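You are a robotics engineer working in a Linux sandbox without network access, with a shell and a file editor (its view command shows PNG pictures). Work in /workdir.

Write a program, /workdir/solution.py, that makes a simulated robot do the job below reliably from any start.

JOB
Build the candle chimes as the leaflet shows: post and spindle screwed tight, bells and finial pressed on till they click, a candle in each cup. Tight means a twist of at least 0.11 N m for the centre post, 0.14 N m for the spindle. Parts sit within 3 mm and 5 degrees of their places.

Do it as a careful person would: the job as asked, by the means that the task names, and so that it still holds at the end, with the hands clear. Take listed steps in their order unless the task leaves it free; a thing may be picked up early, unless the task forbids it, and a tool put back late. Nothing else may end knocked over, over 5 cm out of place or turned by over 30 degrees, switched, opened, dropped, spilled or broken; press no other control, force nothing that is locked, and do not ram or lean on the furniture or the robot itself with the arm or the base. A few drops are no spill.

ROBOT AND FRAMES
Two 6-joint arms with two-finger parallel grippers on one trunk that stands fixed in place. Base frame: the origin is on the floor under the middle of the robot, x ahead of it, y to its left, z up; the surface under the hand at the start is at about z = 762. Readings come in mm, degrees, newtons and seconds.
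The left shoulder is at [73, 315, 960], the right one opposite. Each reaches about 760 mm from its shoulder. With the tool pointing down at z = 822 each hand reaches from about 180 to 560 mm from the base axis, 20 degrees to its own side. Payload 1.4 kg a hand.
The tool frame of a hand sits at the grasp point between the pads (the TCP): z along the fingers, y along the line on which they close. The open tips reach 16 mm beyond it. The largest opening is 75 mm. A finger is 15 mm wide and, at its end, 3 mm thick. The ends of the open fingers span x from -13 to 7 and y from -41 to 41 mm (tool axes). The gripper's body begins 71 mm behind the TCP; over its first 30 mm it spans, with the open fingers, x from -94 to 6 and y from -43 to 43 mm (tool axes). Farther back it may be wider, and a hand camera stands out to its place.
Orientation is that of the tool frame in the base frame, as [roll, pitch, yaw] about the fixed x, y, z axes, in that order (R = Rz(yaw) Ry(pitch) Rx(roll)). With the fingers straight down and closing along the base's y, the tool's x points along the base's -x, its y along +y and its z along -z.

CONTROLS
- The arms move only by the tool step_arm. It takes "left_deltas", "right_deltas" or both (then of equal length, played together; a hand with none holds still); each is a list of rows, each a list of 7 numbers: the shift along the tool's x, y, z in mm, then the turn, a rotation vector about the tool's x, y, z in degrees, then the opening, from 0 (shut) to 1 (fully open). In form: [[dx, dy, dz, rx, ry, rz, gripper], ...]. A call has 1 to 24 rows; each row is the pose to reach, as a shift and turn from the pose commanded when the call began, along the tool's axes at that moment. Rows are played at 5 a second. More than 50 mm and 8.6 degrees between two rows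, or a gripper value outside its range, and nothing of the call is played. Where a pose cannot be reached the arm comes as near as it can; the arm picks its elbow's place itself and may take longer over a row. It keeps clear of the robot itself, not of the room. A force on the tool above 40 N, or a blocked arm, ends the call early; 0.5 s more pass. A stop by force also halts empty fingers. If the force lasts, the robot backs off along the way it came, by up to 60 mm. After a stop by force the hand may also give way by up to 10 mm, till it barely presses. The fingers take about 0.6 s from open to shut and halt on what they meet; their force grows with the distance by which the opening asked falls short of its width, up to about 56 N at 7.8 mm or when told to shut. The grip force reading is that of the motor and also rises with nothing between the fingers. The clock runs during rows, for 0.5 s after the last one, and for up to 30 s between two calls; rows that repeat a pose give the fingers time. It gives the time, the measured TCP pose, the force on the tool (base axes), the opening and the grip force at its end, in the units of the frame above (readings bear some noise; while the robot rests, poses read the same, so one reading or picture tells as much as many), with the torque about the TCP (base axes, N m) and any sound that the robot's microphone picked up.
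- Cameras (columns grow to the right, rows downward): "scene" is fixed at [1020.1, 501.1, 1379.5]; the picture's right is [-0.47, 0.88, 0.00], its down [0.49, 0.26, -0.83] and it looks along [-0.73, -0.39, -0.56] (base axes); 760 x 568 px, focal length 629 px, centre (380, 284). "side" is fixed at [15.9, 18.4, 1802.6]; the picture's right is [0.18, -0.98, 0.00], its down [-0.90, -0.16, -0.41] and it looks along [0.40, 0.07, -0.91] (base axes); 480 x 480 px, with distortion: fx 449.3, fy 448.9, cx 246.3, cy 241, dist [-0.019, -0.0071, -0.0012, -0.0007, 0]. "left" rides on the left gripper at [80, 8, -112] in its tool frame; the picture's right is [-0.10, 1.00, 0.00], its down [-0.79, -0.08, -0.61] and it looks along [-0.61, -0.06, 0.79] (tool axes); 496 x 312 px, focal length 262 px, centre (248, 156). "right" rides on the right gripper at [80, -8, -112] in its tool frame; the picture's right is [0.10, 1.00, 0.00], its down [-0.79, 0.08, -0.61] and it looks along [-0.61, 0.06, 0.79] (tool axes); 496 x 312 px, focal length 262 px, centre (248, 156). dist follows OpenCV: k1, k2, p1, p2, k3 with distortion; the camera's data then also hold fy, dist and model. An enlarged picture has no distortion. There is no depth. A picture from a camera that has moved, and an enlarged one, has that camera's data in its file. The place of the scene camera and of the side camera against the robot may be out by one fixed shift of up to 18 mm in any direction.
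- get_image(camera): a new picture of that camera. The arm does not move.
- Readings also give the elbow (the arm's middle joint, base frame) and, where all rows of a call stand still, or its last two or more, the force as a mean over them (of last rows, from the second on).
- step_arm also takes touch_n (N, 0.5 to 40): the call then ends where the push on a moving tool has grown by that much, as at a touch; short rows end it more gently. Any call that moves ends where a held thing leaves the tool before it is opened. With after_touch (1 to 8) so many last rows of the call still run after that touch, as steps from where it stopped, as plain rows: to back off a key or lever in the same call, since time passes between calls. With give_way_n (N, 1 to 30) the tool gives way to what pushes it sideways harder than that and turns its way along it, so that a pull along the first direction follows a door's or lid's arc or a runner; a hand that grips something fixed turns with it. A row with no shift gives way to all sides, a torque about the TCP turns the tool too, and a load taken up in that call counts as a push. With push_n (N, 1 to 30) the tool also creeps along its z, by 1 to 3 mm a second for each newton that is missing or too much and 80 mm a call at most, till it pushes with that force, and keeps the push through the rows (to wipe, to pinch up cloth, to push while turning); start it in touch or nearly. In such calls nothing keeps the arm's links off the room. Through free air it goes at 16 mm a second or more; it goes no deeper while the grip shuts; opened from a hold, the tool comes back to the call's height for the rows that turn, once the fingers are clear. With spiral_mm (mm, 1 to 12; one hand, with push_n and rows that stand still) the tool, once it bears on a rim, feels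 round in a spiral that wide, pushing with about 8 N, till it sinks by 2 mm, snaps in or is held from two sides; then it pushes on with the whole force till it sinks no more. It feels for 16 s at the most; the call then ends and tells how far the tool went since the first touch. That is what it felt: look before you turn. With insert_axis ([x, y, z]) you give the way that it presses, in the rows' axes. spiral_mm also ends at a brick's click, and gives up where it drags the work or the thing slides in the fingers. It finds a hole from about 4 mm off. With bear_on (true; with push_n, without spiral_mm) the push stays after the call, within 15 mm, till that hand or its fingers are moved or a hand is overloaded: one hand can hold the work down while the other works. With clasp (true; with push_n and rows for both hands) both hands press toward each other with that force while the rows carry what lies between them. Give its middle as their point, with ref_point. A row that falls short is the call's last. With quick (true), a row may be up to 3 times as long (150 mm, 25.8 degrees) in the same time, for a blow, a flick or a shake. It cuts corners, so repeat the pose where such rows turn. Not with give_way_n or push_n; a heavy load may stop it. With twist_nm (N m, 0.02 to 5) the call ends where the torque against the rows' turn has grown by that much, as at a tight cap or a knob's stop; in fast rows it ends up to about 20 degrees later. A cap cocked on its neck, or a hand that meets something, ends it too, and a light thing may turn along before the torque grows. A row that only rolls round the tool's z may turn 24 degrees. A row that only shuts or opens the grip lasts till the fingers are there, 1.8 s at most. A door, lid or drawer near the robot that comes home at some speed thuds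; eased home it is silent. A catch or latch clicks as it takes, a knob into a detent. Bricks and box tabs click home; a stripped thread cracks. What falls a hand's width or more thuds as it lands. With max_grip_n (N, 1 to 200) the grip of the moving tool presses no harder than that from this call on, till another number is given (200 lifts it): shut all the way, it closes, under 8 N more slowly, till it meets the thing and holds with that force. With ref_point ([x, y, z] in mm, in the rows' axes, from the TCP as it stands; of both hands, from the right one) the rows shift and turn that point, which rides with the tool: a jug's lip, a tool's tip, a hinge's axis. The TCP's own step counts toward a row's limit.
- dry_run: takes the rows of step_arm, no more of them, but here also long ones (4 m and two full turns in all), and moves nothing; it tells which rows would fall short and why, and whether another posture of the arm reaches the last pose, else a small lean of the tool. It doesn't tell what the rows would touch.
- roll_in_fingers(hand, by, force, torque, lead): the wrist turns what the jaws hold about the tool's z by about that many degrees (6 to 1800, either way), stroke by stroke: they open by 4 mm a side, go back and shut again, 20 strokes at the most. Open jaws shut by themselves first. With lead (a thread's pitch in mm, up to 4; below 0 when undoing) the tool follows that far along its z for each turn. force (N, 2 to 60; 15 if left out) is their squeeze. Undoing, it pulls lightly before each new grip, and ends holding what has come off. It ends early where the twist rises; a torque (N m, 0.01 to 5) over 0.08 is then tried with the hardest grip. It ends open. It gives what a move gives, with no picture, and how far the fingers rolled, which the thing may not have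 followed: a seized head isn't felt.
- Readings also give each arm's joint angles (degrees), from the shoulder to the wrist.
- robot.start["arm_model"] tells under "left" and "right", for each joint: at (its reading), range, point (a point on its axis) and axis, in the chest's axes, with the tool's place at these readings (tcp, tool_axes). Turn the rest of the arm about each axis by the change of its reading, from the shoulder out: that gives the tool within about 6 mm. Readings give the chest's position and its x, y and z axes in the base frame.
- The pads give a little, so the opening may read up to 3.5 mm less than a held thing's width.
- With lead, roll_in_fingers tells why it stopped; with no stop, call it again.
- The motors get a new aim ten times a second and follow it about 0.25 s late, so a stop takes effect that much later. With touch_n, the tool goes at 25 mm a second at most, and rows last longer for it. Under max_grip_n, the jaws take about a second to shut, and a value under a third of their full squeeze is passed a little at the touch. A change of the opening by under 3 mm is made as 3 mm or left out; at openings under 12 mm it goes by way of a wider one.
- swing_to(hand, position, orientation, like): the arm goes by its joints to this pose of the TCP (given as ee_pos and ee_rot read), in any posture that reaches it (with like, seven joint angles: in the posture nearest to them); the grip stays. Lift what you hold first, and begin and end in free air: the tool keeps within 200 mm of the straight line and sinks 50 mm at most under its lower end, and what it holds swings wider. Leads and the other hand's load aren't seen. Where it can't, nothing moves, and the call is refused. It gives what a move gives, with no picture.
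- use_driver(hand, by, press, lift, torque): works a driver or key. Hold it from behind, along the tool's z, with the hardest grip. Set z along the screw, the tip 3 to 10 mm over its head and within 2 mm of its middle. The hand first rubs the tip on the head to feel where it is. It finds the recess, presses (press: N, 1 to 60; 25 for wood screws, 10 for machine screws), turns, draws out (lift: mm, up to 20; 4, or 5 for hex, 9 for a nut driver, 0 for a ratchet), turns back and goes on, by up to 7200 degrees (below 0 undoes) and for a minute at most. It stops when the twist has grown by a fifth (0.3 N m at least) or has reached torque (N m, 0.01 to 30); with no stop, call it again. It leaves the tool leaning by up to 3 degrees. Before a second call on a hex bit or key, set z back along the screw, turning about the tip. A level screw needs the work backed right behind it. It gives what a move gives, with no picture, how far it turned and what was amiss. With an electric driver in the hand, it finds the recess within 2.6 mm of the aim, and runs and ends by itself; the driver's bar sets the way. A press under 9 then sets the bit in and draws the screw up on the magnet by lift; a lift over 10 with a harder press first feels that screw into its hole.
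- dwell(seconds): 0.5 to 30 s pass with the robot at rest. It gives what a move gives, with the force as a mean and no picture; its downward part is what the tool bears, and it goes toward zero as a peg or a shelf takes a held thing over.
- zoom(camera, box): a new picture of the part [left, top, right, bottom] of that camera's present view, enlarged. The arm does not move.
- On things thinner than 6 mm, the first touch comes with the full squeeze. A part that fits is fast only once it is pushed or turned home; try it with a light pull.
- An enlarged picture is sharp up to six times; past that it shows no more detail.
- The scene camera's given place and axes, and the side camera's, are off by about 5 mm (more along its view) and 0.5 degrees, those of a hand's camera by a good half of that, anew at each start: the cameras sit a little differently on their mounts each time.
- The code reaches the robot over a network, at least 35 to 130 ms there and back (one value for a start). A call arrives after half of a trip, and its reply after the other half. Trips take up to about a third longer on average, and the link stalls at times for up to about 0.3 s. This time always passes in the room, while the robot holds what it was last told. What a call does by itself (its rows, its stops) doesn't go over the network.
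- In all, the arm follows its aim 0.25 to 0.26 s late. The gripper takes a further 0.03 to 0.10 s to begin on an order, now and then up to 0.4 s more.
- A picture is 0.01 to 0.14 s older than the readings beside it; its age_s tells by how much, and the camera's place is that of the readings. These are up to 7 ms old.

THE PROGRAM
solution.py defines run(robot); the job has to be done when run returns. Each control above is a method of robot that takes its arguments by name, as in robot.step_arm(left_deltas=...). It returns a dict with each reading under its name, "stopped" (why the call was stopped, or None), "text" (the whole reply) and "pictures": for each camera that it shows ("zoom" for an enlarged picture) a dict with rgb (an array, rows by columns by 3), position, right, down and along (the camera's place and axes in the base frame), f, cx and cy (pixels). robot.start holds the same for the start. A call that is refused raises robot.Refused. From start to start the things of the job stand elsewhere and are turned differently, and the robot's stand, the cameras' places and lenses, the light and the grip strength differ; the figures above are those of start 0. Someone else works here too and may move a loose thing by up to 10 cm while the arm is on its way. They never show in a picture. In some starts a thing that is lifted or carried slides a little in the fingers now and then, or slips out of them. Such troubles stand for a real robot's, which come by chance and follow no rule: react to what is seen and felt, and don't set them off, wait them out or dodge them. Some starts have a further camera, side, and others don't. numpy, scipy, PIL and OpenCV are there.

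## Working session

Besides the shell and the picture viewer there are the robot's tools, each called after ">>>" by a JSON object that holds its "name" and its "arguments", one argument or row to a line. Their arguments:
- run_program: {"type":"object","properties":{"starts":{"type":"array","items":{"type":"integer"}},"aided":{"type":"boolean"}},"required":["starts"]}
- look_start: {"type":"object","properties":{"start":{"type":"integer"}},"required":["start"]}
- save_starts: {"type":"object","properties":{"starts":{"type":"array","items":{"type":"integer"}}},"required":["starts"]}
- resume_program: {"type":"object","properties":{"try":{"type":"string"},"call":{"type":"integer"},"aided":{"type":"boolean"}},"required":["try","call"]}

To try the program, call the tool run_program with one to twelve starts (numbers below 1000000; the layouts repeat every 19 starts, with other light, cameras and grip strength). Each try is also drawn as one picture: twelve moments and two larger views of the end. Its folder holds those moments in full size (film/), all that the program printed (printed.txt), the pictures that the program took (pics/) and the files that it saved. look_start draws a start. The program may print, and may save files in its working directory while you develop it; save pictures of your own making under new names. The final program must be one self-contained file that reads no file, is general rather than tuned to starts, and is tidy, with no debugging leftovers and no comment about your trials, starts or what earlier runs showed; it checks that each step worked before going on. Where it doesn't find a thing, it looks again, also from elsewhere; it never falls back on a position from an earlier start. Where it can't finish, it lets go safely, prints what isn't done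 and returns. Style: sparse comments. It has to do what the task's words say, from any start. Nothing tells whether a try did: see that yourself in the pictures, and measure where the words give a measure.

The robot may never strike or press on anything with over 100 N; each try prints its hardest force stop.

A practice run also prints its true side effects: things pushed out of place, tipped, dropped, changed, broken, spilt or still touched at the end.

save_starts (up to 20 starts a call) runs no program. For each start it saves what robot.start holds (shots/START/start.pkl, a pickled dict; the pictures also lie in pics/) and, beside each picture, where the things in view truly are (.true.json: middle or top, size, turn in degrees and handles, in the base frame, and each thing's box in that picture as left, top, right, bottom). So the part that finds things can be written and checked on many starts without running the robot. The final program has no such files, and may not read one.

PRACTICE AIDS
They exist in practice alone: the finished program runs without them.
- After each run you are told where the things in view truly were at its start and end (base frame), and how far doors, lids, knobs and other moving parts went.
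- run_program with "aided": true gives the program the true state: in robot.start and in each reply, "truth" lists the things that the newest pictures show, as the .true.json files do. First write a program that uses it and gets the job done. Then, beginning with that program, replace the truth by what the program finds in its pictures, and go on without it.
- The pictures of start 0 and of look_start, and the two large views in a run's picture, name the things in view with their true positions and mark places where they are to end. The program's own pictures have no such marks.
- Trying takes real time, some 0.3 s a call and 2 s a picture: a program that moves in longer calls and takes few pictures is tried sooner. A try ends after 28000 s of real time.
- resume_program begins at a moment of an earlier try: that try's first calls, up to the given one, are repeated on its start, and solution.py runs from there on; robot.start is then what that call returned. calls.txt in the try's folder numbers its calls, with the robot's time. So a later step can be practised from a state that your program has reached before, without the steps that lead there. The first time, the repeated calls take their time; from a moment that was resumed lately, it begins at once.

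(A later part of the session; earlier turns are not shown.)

```bash
cd /workdir && cat src/cell.py src/belief.py
```

```text
class Trouble(Exception):
    pass


class Slipped(Trouble):
    pass


class Cell:
    """The robot, what is believed about the table, and moving and looking among it."""

    def __init__(self, robot):
        self.robot, self.belief, self.shapes = robot, Belief(), make_shapes()
        self.random = np.random.default_rng(0)
        self.arms = [Arm(side, robot.start, self.belief) for side in ("left", "right")]
        self.cameras = {arm.name: arm.camera for arm in self.arms}
        self.frames = {}
        for name, picture in robot.start["pictures"].items():
            if name not in self.cameras:
                self.cameras[name] = self.belief.add(Node(picture_pose(picture), name=name), doubt(10, 0.6))
            self.frames[name] = View(picture, self.cameras[name])
        self.fixed = [name for name in self.cameras if name not in ("left", "right")]
        self.stand = Node(np.eye(4), None, Shape(20).box(*STAND, DARK, False)
                          .box((-40, -40, 858), (40, 40, 1500), DARK, False), "stand")
        self.things, self.sounds, self.floor = [], [], 0.0

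    def other(self, arm):
        return self.arms[1 - self.arms.index(arm)]

    def bodies(self):
        return self.things + [self.stand] + [body for arm in self.arms for body in arm.bodies()]

    def cloud(self, arm, without=(), alone=False):
        bodies = self.things + [self.stand] + ([] if alone else self.other(arm).bodies())
        return np.vstack([apply(b.world(), b.shape.cloud) for b in bodies if b is not arm.held and b not in without])

    def call(self, name, **arguments):
        try:
            reply = getattr(self.robot, name)(**{k: v for k, v in arguments.items() if v is not None})
        except self.robot.Refused as refusal:
            raise Trouble(f"{name} was refused: {refusal}")
        if "heard" in reply:
            self.sounds.append(str(reply["heard"]))
        if "left_ee_pos" in reply:
            for arm in self.arms:
                arm.read(reply)
        return reply

    def rows(self, arm, aims):
        here = inv(arm.linkage.forward(arm.aimed))
        steps = [here @ arm.linkage.forward(q) for q in aims]
        return [[*map(float, T[:3, 3]), *map(float, np.degrees(rotvec(T[:3, :3]))), arm.grip] for T in steps]

    def command(self, arm, aims, **options):
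        """Aim the motors at these joint angles, a row each. Gives why the arm stopped short, or None."""
        path = [arm.aimed]
        for q in aims:
            count = int(max(np.divide(gap(arm.linkage.forward(path[-1]), arm.linkage.forward(q)), (46, 8.2))) * 1.01) + 1
            path += list(np.linspace(path[-1], q, count + 1)[1:])
        path = path[1:]
        while path:
            rows = list(itertools.takewhile(lambda row: np.linalg.norm(row[3:6]) < 170, self.rows(arm, path[:24])))
            reply = self.call("step_arm", **{arm.name + "_deltas": rows}, **options)
            arm.aimed, path = path[len(rows) - 1], path[len(rows):]
            stop = reply["stopped"] or ("out of reach" if "out of reach" in reply["text"] else None)
            if stop:
                if "now the measured one" not in stop:
                    self.anchor(arm, reply)
                arm.aimed, arm.lead = arm.q, np.zeros(6)
            if arm.held and (abs(arm.opening - arm.held_at) > 2.5 or "left the tool" in (stop or "")):
                raise Slipped(f"the {arm.held.name} has slipped")
            if stop:
                return stop
        return None

    def anchor(self, arm, reply):
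        """Make the commanded pose the measured one."""
        position, orientation, like = ([float(v) for v in reply[arm.name + key]] for key in ("_ee_pos", "_ee_rot", "_joint angles"))
        with contextlib.suppress(Trouble):
            self.call("swing_to", hand=arm.name, position=position, orientation=orientation, like=like)

    def allowed(self, arm, q):
        """Whether the robot would take this posture, which it doesn't too near its own body."""
        if q is None:
            return False
        rows = self.rows(arm, np.linspace(arm.aimed, q, 7)[1:])
        short = re.search(r"fall short: ([^(]*)\(([^;]*)", self.call("dry_run", **{arm.name + "_deltas": rows})["text"])
        return not short or str(len(rows)) not in short.group(1) or "at its end" in short.group(2)

    def play(self, arm, path, rest=1, push=None, **options):
        """Go through these joint readings, aiming past them by what friction holds back and by a push (newtons, point)."""
        far = np.clip(np.abs(np.degrees(path[-1] - arm.q)) / 3, 0, 1)
        lead = (1 - far) * arm.lead + far * arm.FRICTION * np.sign(path[-1] - ([arm.q] + path)[-min(len(path), 5) - 1])
        old = arm.aimed - arm.q
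        leads = [lead + (push[0] * arm.bend(q, push[1]) if push else 0) for q in path]
        aims = [q + old + (leads[k] - old) * min(1, (k + 1) / min(len(path), 3)) for k, q in enumerate(path)]
        stop = self.command(arm, aims + aims[-1:] * rest, **options)
        if not stop and not push:
            arm.lead = np.clip((lead + arm.aimed - arm.q) / 2, -0.016, 0.016)
        return stop

    def straight(self, arm, A, B, step=30.0, turn=7.0, slack=0.0):
        """Joint readings along a straight line of the tool, or None if it leaves the arm's reach."""
        distance, angle = gap(A, B)
        count = int(max(distance / step, angle / turn)) + 1
        path = [arm.solve(blend(A, B, (k + 1) / count), slack) for k in range(count)]
        return None if any(q is None for q in path) else path

    def line(self, arm, T, step=30.0, turn=7.0, **options):
        path = self.straight(arm, arm.tool(), T, step, turn, slack=-4.0)
        if path is None:
            raise Trouble("out of reach")
        return self.play(arm, path, **options)

    def settle(self, arm, T, within=0.8, tries=4):
        for _ in range(tries):
            distance, angle = gap(arm.tool(), T)
            if distance < within and angle < 0.7 * within:
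                break
            if self.line(arm, T, step=8, touch_n=18 if distance > 6 else None):
                break

    def jaws(self, arm, width, rest=1, **options):
        arm.grip = float(np.clip(width / Arm.STROKE, 0, 1))
        self.command(arm, [arm.aimed] * rest, **options)

    def load(self, arm):
        if arm.held is None:
            return None
        low, high = arm.held.shape.corners.min(0), arm.held.shape.corners.max(0)
        return Shape(99).box(low, high, DARK, False), arm.held.T

    def between(self, arm, a, b, step):
        """Readings from a to b, so close that no part of the hand goes much farther than step between them."""
        distance = np.abs(b - a) @ [420, 420, 380, 240, 170, 110]
        count = int(0.75 * distance / step) + 1
        return [a + (b - a) * (k + 1) / count for k in range(count)]

    def route(self, arm, goal, margin):
        """Corners of a way in joint space that keeps the margin, or what its ends allow of it."""
        cloud, load, start = self.cloud(arm), self.load(arm), arm.q
        ends = [(arm.tool(q), arm.clearance(q, arm.opening, cloud, load, self.floor)) for q in (start, goal)]

        def free(q):
            T = arm.tool(q)
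            need = min(margin, *(room - 1.5 + 0.12 * max(0.0, sum(gap(T, end)) - 15) for end, room in ends))
            return arm.clearance(q, arm.opening, cloud, load, self.floor) >= need

        def clear(a, b):
            path = self.between(arm, a, b, 14)
            return all(free(path[k]) for k in self.random.permutation(len(path)))

        if clear(start, goal):
            return [start, goal]
        trees = [[(start, None)], [(goal, None)]]
        spread = np.radians([18, 18, 22, 30, 12, 25])
        for attempt in range(700):
            grown, far = trees[attempt % 2], trees[1 - attempt % 2]
            seed = grown[self.random.integers(len(grown))][0]
            if attempt < 12 or self.random.random() < 0.3:
                q = arm.solve(shifted(arm.tool(seed), self.random.normal([-10, 0, 55], [25, 25, 30])), 4)
            else:
                q = seed + (far[0][0] - seed) * self.random.random() * 0.6 + self.random.normal(0, spread) * self.random.random()
            if q is None or arm.linkage.slack(q) < 4 or not free(q):
                continue
            near = min(grown, key=lambda n: np.abs(n[0] - q).sum())
            if not clear(near[0], q):
                continue
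            grown.append((q, near))
            for link in sorted(far, key=lambda n: np.abs(n[0] - q).sum())[:2]:
                if clear(q, link[0]):
                    corners = (ancestors(grown[-1])[::-1] + ancestors(link))[::1 if grown is trees[0] else -1]
                    k = 0
                    while k < len(corners) - 2:
                        if clear(corners[k], corners[k + 2]):
                            del corners[k + 1]
                        else:
                            k += 1
                    return corners
        return None

    def travel(self, arm, T, margin=24.0):
        goal = arm.solve(T, -4)
        if goal is None:
            raise Trouble("out of reach")
        corners = self.route(arm, goal, margin) or self.route(arm, goal, margin / 2)
        if corners is None:
            raise Trouble("no free way")
        path = []
        for a, b in zip(corners[:-1], corners[1:]):
            fine = self.between(arm, a, b, 3)
            poses, last = [arm.linkage.forward(q) for q in fine], arm.linkage.forward(a)
            for k, q in enumerate(fine):
                ease = min(1.0, 0.45 + min(k, len(fine) - k) / 35)
                if k == len(fine) - 1 or max(np.divide(gap(last, poses[k + 1]), (42, 7.8))) > ease:
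                    path.append(q)
                    last = poses[k]
        if self.play(arm, path):
            raise Trouble("the arm was stopped on its way")

    def rise(self, arm, height):
        """Go straight up by this much, or as far of it as the arm reaches."""
        for part in (1, 0.75, 0.5, 0.25):
            path = self.straight(arm, arm.tool(), shifted(arm.tool(), UP * height * part), 10, slack=-4.0)
            if path:
                return self.play(arm, path)
        return "out of reach"

    def over(self, arm, T, height):
        """The pose raised by this height, and leaning away from the shoulder if the arm needs that to reach it."""
        above = shifted(T, UP * height)
        axis = unit(np.cross(T[:3, 3] - arm.mount[:3, 3], UP))
        leaning = [turned_about(above, above[:3, 3], axis * np.radians(lean)) for lean in range(0, 30, 4)]
        return next((P for P in leaning if arm.solve(P, 3) is not None), above)

    def back_off(self, arm):
        """Go up till the hand is clear of everything."""
        for _ in range(4):
            if arm.clearance(arm.q, arm.opening, self.cloud(arm), self.load(arm)) > 28:
                break
            self.line(arm, self.over(arm, arm.tool(), 28), step=10)

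    def park(self, arm):
        T = pose([250, 470 * arm.sign, 985], tool_rot(40 * arm.sign, 10))
        if gap(arm.tool(), T)[0] > 60:
            self.travel(arm, T)

    def shoot(self, camera, bodies=None, margin=8.0):
        """A picture, enlarged to these bodies with a margin in mm; None if they are out of view."""
        frame = self.frames[camera]
        if bodies is None:
            return View(self.call("get_image", camera=camera)["pictures"][camera], frame.camera)
        uv, depth = frame.pixels(np.vstack([apply(b.world(), b.shape.corners) for b in bodies]))
        if depth.min() < 20 or frame.inside(uv).mean() < 0.2:
            return None
        M = pixel_rates(self.belief, frame, bodies[0], bodies[0].shape.corners.mean(0))
        pad = margin * frame.f / depth.mean() + 2.5 * np.sqrt(np.diag(M @ self.belief.P @ M.T))
        low, high = np.maximum(uv.min(0) - pad, 0), np.minimum(uv.max(0) + pad, frame.size)
        half = frame.size * np.clip(((high - low) / frame.size).max(), 1 / 6, 1) / 2
        middle = np.clip((low + high) / 2, half, frame.size - half)
        box = [*map(float, middle - half), *map(float, middle + half)]
        return View(self.call("zoom", camera=camera, box=box)["pictures"]["zoom"], frame.camera)

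    def seen_share(self, camera, body):
        """The share of the body's surface that nothing else hides from the camera."""
        frame = self.frames[camera]
        points = apply(body.world(), body.shape.cloud[::len(body.shape.cloud) // 60 + 1])
        uv, depth = frame.pixels(points)
        back = (frame.eye() - points) / np.linalg.norm(frame.eye() - points, axis=1)[:, None]
        hidden = blocked([b for b in self.bodies() if b is not body], points + back, frame.eye() - back * 24)
        return float(np.mean(frame.inside(uv, 4) & (depth > 30) & (hidden == 0)))

    def match(self, view, body, least=0.45):
        """Fit a body to a picture, and keep the result only if the picture bears it out. Gives its support."""
        saved = self.belief.save()
        trace = register(self.belief, view, body, self.bodies())
        if trace is None or trace.support() < least or trace.surprise > 6.5:
            self.belief.restore(saved)
            return None if trace is None else 0.0
        return trace.support()

    def follow(self, view, body):
        """Match a body, allowing that it may have slid in the fingers or on the table."""
        before, hand = self.belief.save(), next((arm for arm in self.arms if arm.held is body), None)
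        firm = self.match(view, body, 0.33 if hand else 0.45)
        if firm is None or firm > 0.72:
            return firm
        after = self.belief.save()
        self.belief.restore(before)
        if hand:
            self.belief.loosen(body, doubt([4, 0.2, 4], [1, 8, 2]), hand.tool() @ pose(PAD))
        else:
            root = body.chain()[-1]
            centred = np.hypot(*(body.middle() - root.middle())[:2]) < 10
            self.belief.loosen(root, doubt([7, 7, 0], 0))
            self.belief.loosen(body if centred else root, doubt(0, [0, 0, 6]), pose(root.middle()))
        slid = self.match(view, body, max(0.5, firm + 0.1))
        if not slid:
            self.belief.restore(after)
        return slid or firm

    def look(self, camera, bodies, also=()):
        """Measure the bodies, and others that happen to be in the picture. Gives the support of each."""
        view = self.shoot(camera, bodies)
        if view is None:
            return [None] * len(bodies)
        for arm in self.arms:
            if arm.name == camera:
                for finger in arm.fingers:
                    self.match(view, finger, 0.6)
        others = [body for body in also if body not in bodies and body.name not in ("leaflet", "rack")]
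        asked, others = (sorted(group, key=lambda body: -len(body.shape.cloud)) for group in (bodies, others))
        before, fits = self.belief.save(), []
        # What is fitted first may settle on a wrong edge and so spoil the rest.
        for order in (asked + others, others + asked):
            self.belief.restore(before)
            support = {body: self.follow(view, body) if body in asked else self.match(view, body, 0.55) for body in order}
            fits.append((sum(filter(None, support.values())), support, self.belief.save()))
            if not others or 0.0 not in support.values():
                break
        _, support, state = max(fits, key=lambda fit: fit[0])
        self.belief.restore(state)
        return [support[body] for body in bodies]

    def second_look(self, bodies):
        """Measure the bodies with the fixed camera that sees them best."""
        shares = {camera: min(self.seen_share(camera, body) for body in bodies) for camera in self.fixed}
        camera = max(shares, key=shares.get)
        return self.look(camera, bodies) if shares[camera] > 0.2 else [None] * len(bodies)

    def watch(self, arm, bodies, also=()):
        """The better support of each body from two cameras; None for one that neither has in view."""
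        pairs = zip(self.look(arm.name, bodies, also), self.second_look(bodies))
        return [max((s for s in pair if s is not None), default=None) for pair in pairs]


def ancestors(node):
    return [node[0]] + (ancestors(node[1]) if node[1] else [])
class Node:
    """A pose relative to its parent. Its six errors are a shift (mm) and a turn (rad) in the parent's axes."""

    def __init__(self, T, parent=None, shape=None, name=""):
        self.T, self.parent, self.shape, self.name, self.slot = T.copy(), parent, shape, name, None

    def world(self):
        return self.T if self.parent is None else self.parent.world() @ self.T

    def chain(self):
        return [self] + ([] if self.parent is None else self.parent.chain())

    def middle(self):
        return apply(self.world(), (self.shape.corners.min(0) + self.shape.corners.max(0)) / 2)

    def nudge(self, x):
        self.T = pose(self.T[:3, 3] + x[:3], rot(x[3:]) @ self.T[:3, :3])

    def twists(self):
        """How each error moves the node: velocity at the origin and turn, in base axes."""
        R = np.eye(3) if self.parent is None else self.parent.world()[:3, :3]
        return np.block([[R, skew(self.world()[:3, 3]) @ R], [0 * R, R]])


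def doubt(shift, turn):
    return np.diag(np.r_[np.ones(3) * shift, np.radians(np.ones(3) * turn)] ** 2)


def at_frame(T):
    """Turns a twist in base axes into the shift and turn of the frame T, in its own axes."""
    R = T[:3, :3].T
    return np.block([[R, -R @ skew(T[:3, 3])], [0 * R, R]])


class Belief:
    """One Gaussian over the poses of the cameras, the arms and the parts."""

    def __init__(self):
        self.nodes, self.P = [], np.zeros((0, 0))

    def add(self, node, cov):
        node.slot = slice(len(self.P), len(self.P) + 6)
        self.nodes.append(node)
        self.P = np.pad(self.P, (0, 6))
        self.P[node.slot, node.slot] = cov
        return node

    def save(self):
        return self.P.copy(), [dict(vars(n)) for n in self.nodes]

    def restore(self, saved):
        self.P = saved[0].copy()
        for node, state in zip(self.nodes, saved[1]):
            vars(node).update(state)

    def relative(self, a, b=None):
        """How all errors move a against b."""
        M = np.zeros((6, len(self.P)))
        for end, sign in ((a, 1), (b, -1)):
            for node in end.chain() if end else []:
                if node.slot is not None:
                    M[:, node.slot] += sign * node.twists()
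        return M

    def spread(self, a, b, T):
        M = at_frame(T) @ self.relative(a, b)
        return M @ self.P @ M.T

    def shift(self, x):
        for node in self.nodes:
            if x[node.slot].any():
                node.nudge(x[node.slot])

    def measure(self, M, error, sigma):
        K = self.P @ M.T @ np.linalg.inv(M @ self.P @ M.T + np.diag(np.square(sigma)))
        self.shift(K @ error)
        self.P = self.P - K @ M @ self.P
        self.P = (self.P + self.P.T) / 2

    def loosen(self, node, cov, T=None):
        """Add doubt, given at the frame T (the node's own if left out)."""
        A = np.linalg.inv(at_frame(node.world() if T is None else T) @ node.twists())
        self.P[node.slot, node.slot] += A @ cov @ A.T

    def fade(self, node, keep, cov):
        self.P[node.slot] *= keep
        self.P[:, node.slot] *= keep
        self.P[node.slot, node.slot] += (1 - keep ** 2) * cov

    def put(self, node, T, cov, parent=None):
        node.T, node.parent = T.copy(), parent
        self.fade(node, 0.0, cov)

    def hand_over(self, node, parent):
        M, T = self.relative(node, parent), node.world()
        node.T, node.parent = T if parent is None else inv(parent.world()) @ T, parent
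        F = np.eye(len(self.P))
        F[node.slot] = np.linalg.solve(node.twists(), M)
        self.P = F @ self.P @ F.T

    def tie(self, node, other, T, sigma):
        """Take it as measured that the node is at T in the other's frame, in those of T's axes that have a sigma."""
        sigma = np.array(sigma, float) * np.r_[1, 1, 1, np.radians([1, 1, 1])]
        aim = T if other is None else other.world() @ T
        off = inv(aim) @ node.world()
        rows = np.isfinite(sigma)
        error = -np.r_[off[:3, 3], rotvec(off[:3, :3])]
        frame = pose(node.world()[:3, 3], aim[:3, :3])
        self.measure((at_frame(frame) @ self.relative(node, other))[rows], error[rows], sigma[rows])
```

```bash
cd /workdir && cat src/geom.py src/arm.py src/sight.py
```

```text
import collections
import contextlib
import copy
import itertools
import re

import numpy as np
import cv2
from scipy.ndimage import maximum_filter1d
from scipy.spatial import ConvexHull, cKDTree
from scipy.spatial.transform import Rotation

TABLE = 762.0
UP = np.array([0.0, 0.0, 1.0])


def unit(v):
    v = np.asarray(v, float)
    return v / max(np.linalg.norm(v), 1e-12)


def rot(vector):
    return cv2.Rodrigues(np.asarray(vector, float).reshape(3))[0]


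def rotvec(R):
    return Rotation.from_matrix(R).as_rotvec()


def yaw_rot(degrees):
    return rot(UP * np.radians(degrees))


def skew(v):
    return np.array([[0, -v[2], v[1]], [v[2], 0, -v[0]], [-v[1], v[0], 0]])


def angle_about(axis, a, b):
    return np.arctan2(np.cross(a, b) @ axis, a @ b - (a @ axis) * (b @ axis))


def pose(p=(0, 0, 0), R=None):
    T = np.eye(4)
    T[:3, 3] = p
    if R is not None:
        T[:3, :3] = R
    return T


def inv(T):
    return pose(-T[:3, :3].T @ T[:3, 3], T[:3, :3].T)


def apply(T, points):
    return np.asarray(points, float) @ T[:3, :3].T + T[:3, 3]


def shifted(T, v):
    return pose(T[:3, 3] + v, T[:3, :3])


def wrap(a, period=360.0):
    return (a + period / 2) % period - period / 2


def heading(v):
    return float(np.degrees(np.arctan2(v[1], v[0])))


def level(degrees):
    return np.array([np.cos(np.radians(degrees)), np.sin(np.radians(degrees)), 0.0])


def tool_rot(yaw, pitch=0.0):
    """Fingers down with the camera behind them, leaned by pitch toward the heading yaw."""
    return yaw_rot(yaw) @ rot([0, -np.radians(pitch), 0]) @ np.diag([-1.0, 1.0, -1.0])


def gap(A, B):
    """The distance (mm) and the angle (degrees) between two poses."""
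    return np.linalg.norm(A[:3, 3] - B[:3, 3]), np.degrees(np.linalg.norm(rotvec(A[:3, :3].T @ B[:3, :3])))


def blend(A, B, t):
    return pose(A[:3, 3] + t * (B[:3, 3] - A[:3, 3]), rot(t * rotvec(B[:3, :3] @ A[:3, :3].T)) @ A[:3, :3])


def turned_about(T, point, vector):
    R = rot(vector)
    return pose(point - R @ point, R) @ T


def tilt(T):
    return float(np.degrees(np.arccos(np.clip(T[2, 2], -1, 1))))


def spun(T, yaws):
    return [T @ pose(R=yaw_rot(yaw)) for yaw in yaws]
class Linkage:
    """Six joints: a yaw, three parallel pitches, and a wrist yaw whose axis meets that of the roll."""

    def __init__(self, model):
        real = [0, 1, 3, 4, 5, 6]
        self.at, self.limits = np.radians(np.array(model["at"])[real]), np.radians(np.array(model["range"])[real])
        self.origin = np.array(model["point"][0], float)
        self.points = np.array(model["point"])[real] - self.origin
        self.axes = np.array([unit(a) for a in np.array(model["axis"])[real]])
        self.home = pose(np.array(model["tcp"]) - self.origin,
                         Rotation.from_matrix(np.array(model["tool_axes"]).T).as_matrix())
        self.wrist = self.points[5] + self.axes[5] * ((self.points[4] - self.points[5]) @ self.axes[5])

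    def frames(self, q):
        """How each link has moved from its place in the model."""
        T, out = np.eye(4), []
        for point, axis, turn in zip(self.points, self.axes, q - self.at):
            R = rot(axis * turn)
            T = T @ pose(point - R @ point, R)
            out.append(T)
        return out

    def hinges(self, frames):
        return (np.array([F[:3, :3] @ a for F, a in zip(frames, self.axes)]),
                np.array([apply(F, p) for F, p in zip(frames, self.points)]))

    def forward(self, q):
        return self.frames(q)[-1] @ self.home

    def inverse(self, T):
        q = self.closed_form(T)
        return None if q is None else self.closed_form(shifted(T, T[:3, 3] - self.forward(q)[:3, 3]))

    def closed_form(self, T):
        p, a = self.points, self.axes
        D = T @ inv(self.home)
        yaw = angle_about(a[0], p[1], apply(D, self.wrist))
        D = pose(R=rot(-a[0] * yaw)) @ D
        roll_axis = D[:3, :3] @ a[5]
        wrist_axis = unit(np.cross(a[1], roll_axis)) * np.sign(np.cross(a[1], a[5]) @ a[4])
        pitch = angle_about(a[1], a[4], wrist_axis)
        aim = apply(D, self.wrist) + rot(a[1] * pitch) @ (p[3] - self.wrist) - p[1]
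        upper, fore = p[2] - p[1], p[3] - p[2]
        cos = (aim @ aim - upper @ upper - fore @ fore) / (2 * np.linalg.norm(upper) * np.linalg.norm(fore))
        if abs(cos) > 1:
            return None
        bent = angle_about(a[1], upper, fore)
        elbow = np.sign(bent) * np.arccos(cos) - bent
        shoulder = angle_about(a[1], upper + rot(a[1] * elbow) @ fore, aim)
        swing = angle_about(wrist_axis, rot(a[1] * pitch) @ a[5], roll_axis)
        rest = (rot(a[1] * pitch) @ rot(a[4] * swing)).T @ D[:3, :3]
        turns = np.array([yaw, shoulder, elbow, pitch - shoulder - elbow, swing, angle_about(a[5], a[4], rest @ a[4])])
        return wrap(self.at + turns, 2 * np.pi)

    def slack(self, q):
        """Degrees left to the nearest joint limit, or to a stretched elbow or wrist."""
        limits = np.degrees(self.limits)
        low = np.maximum(limits[:, 0], [-150, -80, 14, -90, 22, -120])
        high = np.minimum(limits[:, 1], [150, 120, 168, 90, 158, 120])
        return float(np.minimum(np.degrees(q) - low, high - np.degrees(q)).min())


class Joints(Node):
    """The tool's pose by the joint readings; its six errors are those of the joints."""

    def __init__(self, linkage, parent):
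        super().__init__(np.eye(4), parent)
        self.linkage, self.offsets, self.q = linkage, np.zeros(6), linkage.at
        self.nudge(np.zeros(6))

    def nudge(self, x):
        self.offsets = self.offsets + x
        self.links = self.linkage.frames(self.q + self.offsets)
        self.T = self.links[-1] @ self.linkage.home

    def twists(self):
        axes, points = self.linkage.hinges([self.parent.world() @ F for F in self.links])
        return np.vstack([np.cross(points, axes).T, axes.T])


def picture_pose(picture):
    axes = np.c_[picture["right"], picture["down"], picture["along"]]
    return pose(picture["position"], Rotation.from_matrix(axes).as_matrix())


class Arm:
    STROKE = 75.0
    PLAY = doubt(1.3, 0.45)
    STIFFNESS = np.array([80, 80, 80, 10, 10, 10]) * 1000.0
    MOST_LAG = np.radians(9.5)
    FRICTION = np.radians([0.1, 0.3, 0.35, 0.45, 0.2, 0.15])

    def __init__(self, side, start, belief):
        self.name, self.belief, self.grip = side, belief, 1.0
        self.held, self.held_at, self.refused = None, None, []
        self.sign = 1 if side == "left" else -1
        self.linkage = Linkage(start["arm_model"][side])
        self.mount = pose(self.linkage.origin + start["chest position"])
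        self.shoulder = belief.add(Node(self.mount), doubt(2.5, 0.7))
        self.joints = belief.add(Joints(self.linkage, self.shoulder), np.diag(np.radians([2, 2, 2.5, 3, 3, 3]) ** 2))
        self.hand = belief.add(Node(np.eye(4), self.joints, make_palm(8 * self.sign), side + " hand"), self.PLAY)
        self.fingers = [Node(np.eye(4), self.hand, make_finger(s), "finger") for s in (1, -1)]
        self.jaw_points = np.vstack([f.shape.cloud + [0, s * self.STROKE / 2, 0] for f, s in zip(self.fingers, (1, -1))])
        p, a = self.linkage.points, self.linkage.axes
        motor = p[4] + unit(p[4] - self.linkage.wrist) * 25
        self.links = {k: Node(np.eye(4), self.shoulder, make_link(start, end, a[1], width), "link")
                      for k, start, end, width in ((1, p[1], p[2], 42), (2, p[2], p[3], 46), (3, self.linkage.wrist, motor, 38))}
        self.read(start)
        self.aimed, self.lead = self.q, np.zeros(6)
        belief.fade(self.hand, 0.0, self.PLAY)
        self.camera = belief.add(Node(inv(self.reading) @ picture_pose(start["pictures"][side]), self.hand, name=side),
                                 doubt(2.7, 0.35))

    def read(self, reply):
        name = self.name
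        self.reading = pose(reply[name + "_ee_pos"], Rotation.from_euler("xyz", reply[name + "_ee_rot"], degrees=True).as_matrix())
        self.opening, self.force = reply[name + "_opening"], np.array(reply[name + "_contact_force"], float)
        self.torque, self.squeeze = np.array(reply[name + "_wrist_torque"], float), reply[name + "_gripper_force"]
        q = self.linkage.inverse(inv(self.mount) @ self.reading)
        if q is None:
            q = np.radians(np.delete(reply[name + "_joint angles"], 2))
        travel = np.degrees(np.abs(q - self.joints.q))
        self.joints.q = q
        self.joints.nudge(np.zeros(6))
        if travel.max() > 0.15:
            keep = float(np.exp(-0.02 - travel.sum() / 150))
            self.hand.T = blend(np.eye(4), self.hand.T, keep)
            self.belief.fade(self.hand, keep, self.PLAY)
            self.belief.P[self.joints.slot, self.joints.slot] += np.diag(np.radians(0.25) ** 2 * travel / 60)
        for finger, s in zip(self.fingers, (1, -1)):
            finger.T = pose([0, s * self.opening / 2, 0])
        for k, link in self.links.items():
            link.T = self.joints.links[k]

    @property
    def q(self):
        return self.joints.q

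    def bodies(self):
        return [self.hand, *self.fingers, *self.links.values()]

    def tool(self, q=None):
        """Where the tool truly is, or would be at the readings q."""
        if q is None:
            return self.hand.world()
        return self.shoulder.T @ self.linkage.forward(q + self.joints.offsets) @ self.hand.T

    def solve(self, T, slack=0.0):
        q = self.linkage.inverse(inv(self.shoulder.T) @ T @ inv(self.hand.T))
        if q is None or self.linkage.slack(q - self.joints.offsets) < slack:
            return None
        return q - self.joints.offsets

    def frames(self, q):
        return [self.shoulder.T @ F for F in self.linkage.frames(q + self.joints.offsets)]

    def bend(self, q, point):
        """How far the soft joints must be aimed past q for each newton that they push straight down at this point."""
        axes, points = self.linkage.hinges(self.frames(q))
        return np.cross(axes, points - point)[:, 2] / self.STIFFNESS

    def most_push(self, q, point):
        return float(self.MOST_LAG / np.abs(self.bend(q, point)).max())

    def own_room(self, q):
        """The robot keeps its hand, counted as wide open, a good way off its stand and its upper arm."""
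        frames = [self.mount @ F for F in self.linkage.frames(q)]
        T = frames[-1] @ self.linkage.home
        jaws, (shoulder, elbow) = apply(T, self.jaw_points), apply(frames[1], self.linkage.points[1:3])
        hand = apply(T, [(88, 8 * self.sign, -123), (-45, 0, -80), (-45, 0, -170), (0, 0, -10)])
        along = np.clip((hand - shoulder) @ (elbow - shoulder) / np.sum((elbow - shoulder) ** 2), 0, 1)
        rooms = np.linalg.norm(hand - shoulder - np.outer(along, elbow - shoulder), axis=1) - [62, 115, 120, 78]
        core = STAND - [(0, 0, 18), (17, 0, 0)]
        return min(*rooms, np.linalg.norm(jaws - np.clip(jaws, *core), axis=1).min() - 10,
                   np.linalg.norm(hand[0] - np.clip(hand[0], *core)) - 32)

    def clearance(self, q, opening, cloud, load=None, floor=0.0):
        """The least distance from the arm, and from a load (a shape and its pose in the hand), to the cloud or table."""
        frames = self.frames(q)
        T = frames[-1] @ self.linkage.home @ self.hand.T
        solids = [(finger.shape, T @ pose([0, s * opening / 2, 0])) for finger, s in zip(self.fingers, (1, -1))]
        solids += [(self.hand.shape, T), (self.links[3].shape, frames[3]), (self.links[2].shape, frames[2])]
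        if load:
            solids.append((load[0], T @ load[1]))
        rooms = [min(shape.distance(apply(inv(F), cloud)), apply(F, shape.corners)[:, 2].min() - TABLE - floor)
                 for shape, F in solids]
        return min(self.own_room(q), *rooms)
def tints(rgb):
    """How much each pixel looks like brass, like wax, and dark."""
    r, g, b = np.moveaxis(rgb.astype(np.float32), -1, 0)
    top = np.maximum(np.maximum(r, g), b)
    return np.stack([(np.minimum(r, g) - b) / (top + 25), (r - 1.25 * g + 0.25 * b) / (top + 25) * 0.6,
                     -np.log(top + 20) * 0.35], -1)


class View:
    """A picture, tied to the node of its camera (axes: right, down, along)."""

    def __init__(self, picture, camera):
        self.camera, self.rgb = camera, np.asarray(picture["rgb"])
        self.f, self.centre = float(picture["f"]), np.array([picture["cx"], picture["cy"]]) - 0.5
        self.size = np.array(self.rgb.shape[1::-1])
        soft = cv2.GaussianBlur(self.rgb.astype(np.float32), (0, 0), 0.7)
        self.colour = np.sqrt(soft + 8) * 8
        self.tint = tints(soft)

    def pixels(self, points):
        p = apply(inv(self.camera.world()), points)
        return p[..., :2] / np.maximum(p[..., 2:], 1.0) * self.f + self.centre, p[..., 2]

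    def ray(self, uv):
        d = (np.asarray(uv, float) - self.centre) / self.f
        return np.concatenate([d, np.ones_like(d[..., :1])], -1) @ self.camera.world()[:3, :3].T

    def eye(self):
        return self.camera.world()[:3, 3]

    def at_height(self, uv, z):
        d = self.ray(uv)
        return self.eye() + d * (z - self.eye()[2]) / np.minimum(d[..., 2:], -1e-6)

    def inside(self, uv, margin=0):
        return np.all((uv >= margin) & (uv <= self.size - 1 - margin), axis=-1)


def blocked(bodies, a, b, shrink=0.15):
    bits = np.zeros(len(a), int)
    for body in bodies:
        T = inv(body.world())
        bits |= body.shape.hits(apply(T, a), apply(T, b), shrink)
    return bits


class Trace:
    """The visible edge points of one body in one view, and the picture's edges across them."""

    def __init__(self, view, body, bodies, spacing=5.0, most=420):
        self.view, self.body = view, body
        T, eye = body.world(), view.eye()
        self.scale = view.f / max(np.linalg.norm(apply(T, body.shape.corners.mean(0)) - eye), 40.0)
        rows = body.shape.edges(apply(inv(T), eye), max(spacing / self.scale, 0.8))
        uv, depth = view.pixels(apply(T, rows[:, :3]))
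        rows = rows[view.inside(uv, 3) & (depth > 30)]
        rows = rows[np.linspace(0, len(rows) - 1, min(len(rows), 3 * most)).astype(int)]
        p = apply(T, rows[:, :3])
        back = (eye - p) / np.linalg.norm(eye - p, axis=1)[:, None]
        across = np.cross(back, rows[:, 3:6] @ T[:3, :3].T)
        steep = np.linalg.norm(across, axis=1)
        across /= np.maximum(steep, 1e-9)[:, None]
        outward = ((rows[:, 6:9] @ T[:3, :3].T) * across).sum(1)
        across *= np.where(outward < 0, -1, 1)[:, None]
        keep = steep > 0.15 * np.linalg.norm(rows[:, 3:6], axis=1)
        keep &= blocked(bodies, p + back * (0.8 + rows[:, 9:10]), eye - back * 24) == 0
        keep = np.flatnonzero(keep)
        keep = keep[np.linspace(0, len(keep) - 1, min(len(keep), most)).astype(int)]
        rows, p, back, across = rows[keep], p[keep], back[keep], across[keep]
        self.local, self.stuff = rows[:, :3], rows[:, 10].astype(int)
        beside = p + across * max(0.7, 3.0 / self.scale)
        behind = blocked(bodies, beside - back * 400, beside + back * 25)
        self.outer = np.any(rows[:, 6:9] != 0, axis=1) & ((behind >> self.stuff) & 1 == 0)
        self.uv = view.pixels(p)[0]
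        along = view.pixels(p + np.cross(across, back) * 0.2)[0] - self.uv
        normal = along[:, ::-1] * [1, -1] / np.maximum(np.linalg.norm(along, axis=1), 1e-9)[:, None]
        flip = (normal * (view.pixels(p + across * 0.2)[0] - self.uv)).sum(1) < 0
        self.normal = np.where(flip[:, None], -normal, normal)

    def scan(self, reach):
        """The strength of an edge of the expected kind at each offset along each normal."""
        steps = np.arange(-reach - 5, reach + 6, dtype=np.float32)
        side = self.normal[:, ::-1] * [1, -1]
        colour = tint = 0
        for s in (-1.3, 0.0, 1.3):
            at = ((self.uv + s * side)[:, None] + steps[None, :, None] * self.normal[:, None]).astype(np.float32)
            colour = colour + cv2.remap(self.view.colour, at, None, cv2.INTER_LINEAR, None, cv2.BORDER_REPLICATE) / 3
            tint = tint + cv2.remap(self.view.tint, at, None, cv2.INTER_LINEAR, None, cv2.BORDER_REPLICATE) / 3
        jump = np.linalg.norm(colour[:, 6:-4] - colour[:, 4:-6], axis=2)
        channel = np.select([self.stuff == WAX, self.stuff == DARK], [1, 2], 0)
        tint = np.take_along_axis(tint, channel[:, None, None], 2)[..., 0]
        drop = (tint[:, 1:-9] + tint[:, 3:-7] - tint[:, 7:-3] - tint[:, 9:-1]) / 2
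        tinted = self.outer & (self.stuff != STEEL) & (self.stuff != PAPER)
        kind = np.where(tinted[:, None], 0.15 + 0.85 * np.clip(drop / 0.13, -0.15, 1), 0.6)
        return jump, kind * jump / (jump + 7.0)

    def match(self, reach, count=4):
        jump, strength = self.scan(reach)
        left, mid, right = jump[:, :-2], jump[:, 1:-1], jump[:, 2:]
        peak = np.where((mid >= left) & (mid > right) & (mid > 2.2), strength[:, 1:-1], 0)
        steps = np.arange(1 - reach, reach)
        order = np.argsort(-peak * (1 - 0.5 * np.abs(steps) / reach), axis=1)[:, :count]
        fine = 0.5 * (left - right) / np.minimum(left - 2 * mid + right, -1e-6)
        self.found = steps[order] + np.take_along_axis(fine, order, 1).clip(-0.5, 0.5)
        self.strength = np.take_along_axis(peak, order, 1)

    def offsets(self):
        uv = self.view.pixels(apply(self.body.world(), self.local))[0]
        return self.found - ((uv - self.uv) * self.normal).sum(1)[:, None]

    def pull(self, sigma):
        gap = self.offsets()
        w = self.strength * np.exp(-0.5 * (gap / sigma) ** 2)
        sharp = w * self.strength
        return (sharp * gap).sum(1) / (sharp.sum(1) + 1e-9), w.sum(1) / (w.sum(1) + 0.12) * self.strength.max(1)

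    def rates(self):
        """How the offsets change with a twist of the body."""
        p = apply(self.body.world(), self.local)
        C = self.view.camera.world()
        c = apply(inv(C), p)
        g = np.c_[self.normal, -(self.normal * c[:, :2]).sum(1) / c[:, 2]] * (self.view.f / c[:, 2:])
        rate = g @ C[:3, :3].T
        return np.c_[rate, np.cross(p, rate)]

    def agreement(self):
        """For each point, how well the picture bears it out (0 to 1)."""
        tolerance = max(1.1, 0.35 * self.scale)
        best = np.where(self.outer & (self.stuff != STEEL) & (self.stuff != PAPER), 0.55, 0.25)
        return (np.exp(-0.5 * (self.offsets() / tolerance) ** 2) * np.minimum(self.strength / best[:, None], 1)).max(1)

    def support(self):
        w = np.where(self.outer, 1.0, 0.35)
        return float(self.agreement() @ w / w.sum())

    def evidence(self, sigma_mm):
        """Normal equations for the body's twist, allowing for blurred edges and a model that is slightly off."""
        sigma = max(1.0, sigma_mm * self.scale)
        offset, w = self.pull(sigma)
        w = w * min(1.0, 60 / len(w)) / (0.5 * sigma + 0.4) ** 2
        J = np.c_[self.rates(), self.outer]
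        H, g = J.T @ (J * w[:, None]), J.T @ (w * offset)
        size = np.ptp(self.local, axis=0).max() + 5
        A = np.linalg.inv(at_frame(pose(apply(self.body.world(), self.local.mean(0)))))
        slack = np.zeros((7, 7))
        slack[:6, :6], slack[6, 6] = A @ doubt(0.15, 18 / size) @ A.T, 0.3 + (0.15 * self.scale) ** 2
        K = np.linalg.inv(np.eye(7) + H @ slack)
        return (K @ H)[:6, :6], (K @ g)[:6]


def slide(belief, trace, cov):
    """Search for the shift in the picture that lays the edges best, and take it as a rough measurement."""
    view, body = trace.view, trace.body
    reach = int(np.clip(3.2 * np.sqrt(np.linalg.eigvalsh(cov)[1]), 6, 150))
    stride = max(1, reach // 24)
    grid = np.arange(-(reach // stride), reach // stride + 1) * stride
    shifts = np.stack(np.meshgrid(grid, grid), -1).reshape(-1, 2)
    span = int(reach * 1.42) + 1
    strength = maximum_filter1d(trace.scan(span)[1], 2 * max(stride, int(0.5 * trace.scale)) + 1, axis=1)
    w = np.where(trace.outer, 1.0, 0.35)
    score = strength[np.arange(len(w))[None], np.round(shifts @ trace.normal.T).astype(int) + span] @ w / w.sum()
    score -= 0.008 * ((shifts @ np.linalg.inv(cov + np.eye(2) * 4)) * shifts).sum(1)
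    belief.measure(pixel_rates(belief, view, body, trace.local.mean(0)), shifts[score.argmax()],
                   np.full(2, stride + 0.8 * trace.scale))


def pixel_rates(belief, view, body, local):
    p, C = apply(body.world(), local), view.camera.world()
    x, y, z = apply(inv(C), p)
    rate = np.array([[1, 0, -x / z], [0, 1, -y / z]]) * view.f / z @ C[:3, :3].T
    return np.c_[rate, np.cross(p, rate)] @ belief.relative(body, view.camera)


def register(belief, view, body, bodies):
    """Fit a body to a picture and update the belief. Gives the last trace, or None if too little is in view."""
    trace = Trace(view, body, bodies, most=220)
    if len(trace.uv) < 14:
        return None
    M = pixel_rates(belief, view, body, trace.local.mean(0))
    cov = M @ belief.P @ M.T
    if np.trace(cov) > (1.2 * trace.scale) ** 2:
        slide(belief, trace, cov)
    J = trace.rates() @ belief.relative(body, view.camera)
    reach = np.sqrt(np.percentile(((J @ belief.P) * J).sum(1), 90)) / trace.scale
    x = np.zeros(len(belief.P))
    for sigma in [s for s in (6.0, 3.5, 2.0, 1.2) if s < 1.5 * reach] + [0.7, 0.4, 0.25]:
        trace = Trace(view, body, bodies)
        if len(trace.uv) < 10:
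            return None
        trace.match(int(np.clip(2.8 * sigma * trace.scale, 5, 70)))
        M = belief.relative(body, view.camera)
        PM = belief.P @ M.T
        for _ in range(3):
            H, g = trace.evidence(sigma)
            gain = PM @ np.linalg.inv(np.eye(6) + H @ M @ PM)
            step = gain @ (g + H @ M @ x) - x
            belief.shift(step)
            x += step
    belief.P = belief.P - gain @ H @ PM.T
    belief.P = (belief.P + belief.P.T) / 2
    trace.surprise = float(np.sqrt(max(0.0, M @ x @ np.linalg.solve(M @ PM + np.eye(6) * 1e-12, M @ x))))
    return trace
```

```bash
cd /workdir && cat dev.py; cat exp/r73.py
```

```text
import pickle as _pk, sys as _sys, types as _ty, os as _os, time as _time, traceback as _tb
np.set_printoptions(suppress=True,linewidth=200,precision=1)
_LOG=open('log.txt','w')
_OPEN=[None]
def say(*a,key=None):
    if key is None or key!=_OPEN[0]: print(file=_LOG); key and print(key,end=' ',file=_LOG)
    _OPEN[0]=key; print(*a,end=' ',file=_LOG,flush=True)
_DUMP=open('calls.pkl','wb'); _N=[0]; _T=[0.]
def _short(a): return ' '.join(('%s=%s'%(k[:6],v) if not k.endswith('deltas') else '%s%d %.1fmm %.1fd g%.0f'%(k[0].upper(),len(v),np.linalg.norm(v[-1][:3]),np.linalg.norm(v[-1][3:6]),75*v[-1][6])) for k,v in a.items() if k not in('box','insert_axis','position','orientation','like') and v is not None)
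_call=Cell.call
def _c(s,name,**a):
    try: r=_call(s,name,**a)
    except Trouble as e: say('  REFUSED',name,e); raise
    _N[0]+=1
    if 'truth' in r: s.truth=r['truth']
    if name not in('zoom','get_image'): _pk.dump((_N[0],name,a,{k:v for k,v in r.items() if k not in('pictures','truth')}),_DUMP); _DUMP.flush()
    if name=='dry_run':
        if 'fall short' in r['text']: say('  #%d dry_run'%_N[0],r['text'][:260].replace('\n',' '))
    elif name not in('zoom','get_image'):
        h=[x for x in s.arms if x.name+'_deltas' in a or a.get('hand')==x.name]
        x=h[0] if h else s.arms[1]; _T[0]=r['time_s']
        std={'stops so far','time_s','stopped','text','pictures','truth','chest position','chest axes'}
        extra={k:v for k,v in r.items() if k not in std and not k.startswith('stopped') and not k.startswith(('left_','right_')) and 'joints allow' not in k}
        say('  #%d t%.0f %s > %.1f %.1f %.1f F%.0f,%.0f,%.0f M%.2f op%.1f sq%.0f %s %s'%(_N[0],r['time_s'],_short(a),*x.tool()[:3,3],*x.force,x.torque[2],x.opening,x.squeeze,(r['stopped'] or '').replace('stopped in ','').replace(' hand)',')')[:90],extra or ''))
    return r
Cell.call=_c
_reg=register
def register(belief,view,body,bodies):
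    before=inv(view.camera.world())@body.world(); t=_reg(belief,view,body,bodies)
    if not hasattr(view,'im'):
        view.im=np.ascontiguousarray(view.rgb[...,::-1]).copy(); view.n=_N[0]; view.k=0
    if t is not None:
        uv=view.pixels(apply(body.world(),t.local))[0]
        for p,k,o in zip(uv,t.agreement(),t.outer):
            c=((0,255,0) if o else (255,255,0)) if k>.4 else ((0,0,255) if o else (255,0,255))
            cv2.circle(view.im,tuple(np.round(p*8).astype(int)),6,c,-1,cv2.LINE_AA,3)
        d=gap(before,inv(view.camera.world())@body.world())
        view.k+=1; cv2.putText(view.im,'%s %.2f s%.1f'%(body.name,t.support(),t.surprise),(2,11*view.k),0,.38,(255,0,0))
        say('%s %.0f%s/%.1f'%(body.name[:4],100*t.support(),'!%.0f'%t.surprise if t.surprise>3 else '',d[0]),key='   @%d %s:'%(view.n,view.camera.name))
    cv2.imwrite('v%04d_%s.jpg'%(view.n,view.camera.name),view.im,[1,88])
    return t
def _wrap(cls,name,before=None,after=None):
    f=getattr(cls,name)
    def g(s,*a,**k):
        if before: before(s,*a,**k)
        t=_time.process_time(); r=f(s,*a,**k)
        if after: after(s,r,_time.process_time()-t,*a,**k)
        return r
    setattr(cls,name,g)
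def _gd(G):
    z=G[:3,2]; return 'lean %.0f toward %.0f'%(180-tilt(G),heading(G[:3,1])-90)
def _off(T): return '%.1f,%.1f,%.1f tilt %.1f yaw %.0f'%(*T[:3,3],tilt(T),heading(T[:3,0]))
_wrap(Chart,'guesses',after=lambda s,r,t,fam,*a: say(' guess %s %s cpu%.1f'%(fam[0].name,'%.2f at %s'%(r[0][0],r[0][1][:3,3]) if r else None,t)))
_wrap(Finder,'confirm',after=lambda s,r,t,ch,p,*a: say(' confirm',p.name,r,p.middle() if r else ''))
_wrap(Finder,'chart',after=lambda s,r,t,c: (say(' chart',c,'@%d'%_N[0]),cv2.imwrite('c%04d_%s.jpg'%(_N[0],c),r.view.rgb[...,::-1],[1,90])))
_wrap(Cell,'route',after=lambda s,r,t,a,g,m: (r is None or len(r)>2 or t>1) and say(' route',a.name,r and len(r),'cpu%.1f'%t))
_wrap(Job,'lean',after=lambda s,r,t,p: say(' LEAN',p.name,'%.1f'%r))
_wrap(Finder,'sweep',before=lambda s,t: say('SWEEP',t))
_wrap(Handler,'choose',after=lambda s,r,t,*o: say(' OPTION cpu%.0f:'%t,r and '%.0f %s %s'%(r[0],r[1].name,[(_gd(T),T[:3,3]) for T,_ in r.stops])))
for _n in('take','grasp','move','put_aside','release','check','approach'): _wrap(Handler,_n,before=lambda s,*a,_n=_n,**k: say('-- %s'%_n,*[x.name for x in a if hasattr(x,'name')]))
for _n in('enter','start_thread','screw','press','stays','tighten','true_up','trace','inspect'): _wrap(Job,_n,before=lambda s,*a,_n=_n,**k: say('-- %s'%_n,*[x.name for x in a if hasattr(x,'name')]))
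_wrap(Handler,'lift',after=lambda s,r,t,a,p,G: say(' in hand',_off(G@p.T)))
_wrap(Handler,'refit',after=lambda s,r,t,a: say(' REFIT',r,a.held.name,'pad in part %s cpu%.1f'%(apply(inv(a.held.T),PAD),t),'lean %.0f'%(180-tilt(inv(a.held.T)))))
_wrap(Job,'hover',after=lambda s,r,t,a,h,l,z: say(' hover',_off(offset(a.held,h,l))))
_wrap(Handler,'sink',after=lambda s,r,t,a,h,l: say(' sunk',_off(offset(a.held,h,l))))
_wrap(Job,'tighten',after=lambda s,r,t,*a: say(' tight',r))
_wrap(Job,'verify',after=lambda s,r,t,a,p,spot,z: say(' VERIFIED',p.name,_off(offset(p,s.holder(p),pose([*spot,z])))))
_wrap(Job,'recover',before=lambda s,e: say('TROUBLE',repr(e),'t%.0f #%d'%(_T[0],_N[0]),' <'.join('%s:%d'%(f.name,f.lineno) for f in _tb.extract_tb(e.__traceback__)[::-1] if f.name!='g')))
_NAMES={'chime base':'base','centre post':'post','bell arm':'arm','vane wheel':'wheel','spindle':'spindle','flame finial':'finial','bell':'bell','chime candle':'candle','candle rack':'rack','leaflet':'leaflet'}
def tell(s,names=None):
    for o in getattr(s,'truth',None) or []:
        n=_NAMES.get(o['name'])
        if n and (names is None or n in names): say('%s %d,%d,%d y%d t%d f%d;'%(n,*o['centre'],o['yaw'],o['tilt'],o['foot_top_z'][0]),key='    TRUE')
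def state(s):
    for p in s.things: say('%s %d,%d,%d y%d t%d;'%(p.name,*p.middle(),heading(p.world()[:3,0]),tilt(p.world())),key='BELIEF')
_mod=_ty.ModuleType('devmod'); _sys.modules['devmod']=_mod
def _register_types():
    for k,v in list(globals().items()):
        if isinstance(v,type) and v.__module__ in(__name__,'builtins','devmod') and v.__qualname__==k and k[0]!='_':
            try: v.__module__='devmod'; setattr(_mod,k,v)
            except TypeError: pass
def checkpoint(s,tag,extra=None):
    _register_types()
    r=s.robot; s.robot=None; fr=s.frames; s.frames={k:copy.copy(v) for k,v in fr.items()}
    for v in s.frames.values(): v.rgb=v.colour=v.tint=None
    _pk.dump((_N[0],s,extra),open('ck_%s.pkl'%tag,'wb')); s.robot=r; s.frames=fr; say('CHECKPOINT',tag,'call',_N[0],'t%.0f cpu%.0f'%(_T[0],_time.process_time()))
def resume(robot,path):
    _register_types()
    _N[0],s,extra=_pk.load(open(path,'rb')); s.robot=robot; s.shapes=make_shapes()
    for b in s.parts: b.shape=s.shapes[b.name]
    s.stand.shape=Shape(20).box(*STAND, DARK, False).box((-40, -40, 858), (40, 40, 1500), DARK, False); vars(s).setdefault('cups',{}); 'area' in vars(s) or setattr(s,'area',list(itertools.product(range(290,520,35),np.arange(*s.span,35)))); [vars(a).setdefault('refused',[]) for a in s.arms]
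    if 'left_ee_pos' in robot.start:
        for a in s.arms: a.read(robot.start)
    return s,extra
RESUME=None; NO_SIDE=lambda st: False; UNTIL=99; HOOK=None; _STEPS=[]; _SEEN=set()
class _Enough(Exception): pass
def _before(s,st):
    k=[x.text for x in _STEPS].index(st.text)
    if k not in _SEEN: _SEEN.add(k); state(s); checkpoint(s,str(k),(k,[x.spot for x in _STEPS]))
    if k>=UNTIL: raise _Enough()
    say('STEP',k,st.text)
_wrap(Job,'perform',before=_before)
def run(robot):
    try:
        if RESUME:
            job,(k0,spots)=resume(robot,RESUME)
        else:
            if NO_SIDE(robot.start): robot.start['pictures'].pop('side',None); say('NO SIDE')
            job=Job(robot); job.survey(); spots=None
        _STEPS[:]=job.steps()
        if spots is not None: _STEPS[:]=[st._replace(spot=c) for st,c in zip(_STEPS,spots)]
        if HOOK: HOOK(job)
        job.build(_STEPS)
        say('DONE'); state(job)
    except _Enough: pass
    except Trouble as e:
        say('STOPPED',repr(e),_tb.format_exc()); print('stopped',e)
    except Exception:
        say('CRASH',_tb.format_exc()); print('crash',_tb.format_exc()[-300:]); return
    job.withdraw(); import resource; say('END t%.0f cpu%.0f MB%d'%(_T[0],_time.process_time(),resource.getrusage(0).ru_maxrss/1024))
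_wrap(Job,'verify',after=lambda s,r,t,a,p,spot,z: tell(s,[p.name]))
_wrap(Job,'recover',after=lambda s,r,t,e: (tell(s),state(s)))
_wrap(Job,'measure_turn',after=lambda s,r,t,p: (say(' ASKEW %.1f'%r),tell(s,['arm','base'])))
_wrap(Finder,'spin_to_fit',after=lambda s,r,t,v,b,*a: say(' spin',b.name,r,'yaw %.1f cpu%.1f'%(heading(b.world()[:3,0]),t)))
UNTIL=99
RESUME='/workdir/runs/032_start73/ck_6.pkl'
_LAST={}
def _watch_truth(s,*a,**k):
    for j,o in enumerate(getattr(s,'truth',None) or []):
        if o['name']=='chime candle':
            key=min(list(_LAST)+[None],key=lambda q: 25 if q is None else np.hypot(q[0]-o['centre'][0],q[1]-o['centre'][1])) or tuple(o['centre'][:2])
            if abs(_LAST.get(key,0)-o['tilt'])>=1.5: say('CANDLE',key,'tilt',_LAST.get(key,0),'->',o['tilt'],o['centre']); _LAST[key]=o['tilt']
            _LAST.setdefault(key,0)
_wrap(Cell,'shoot',after=_watch_truth)
_sw=Job.swing; _CNT=[0]
def _swing(s,arm,part,angle,newtons=0.0,lift=0.0,**o):
    if part.name=='spindle' and lift:
        _CNT[0]+=1
        if _CNT[0]==9: say('BRUSH'); _sw(s,arm,part,angle/2,0,lift); _sw(s,arm,part,angle/2,0,-15); s.rise(arm,15); return
    return _sw(s,arm,part,angle,newtons,lift,**o)
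Job.swing=_swing
```

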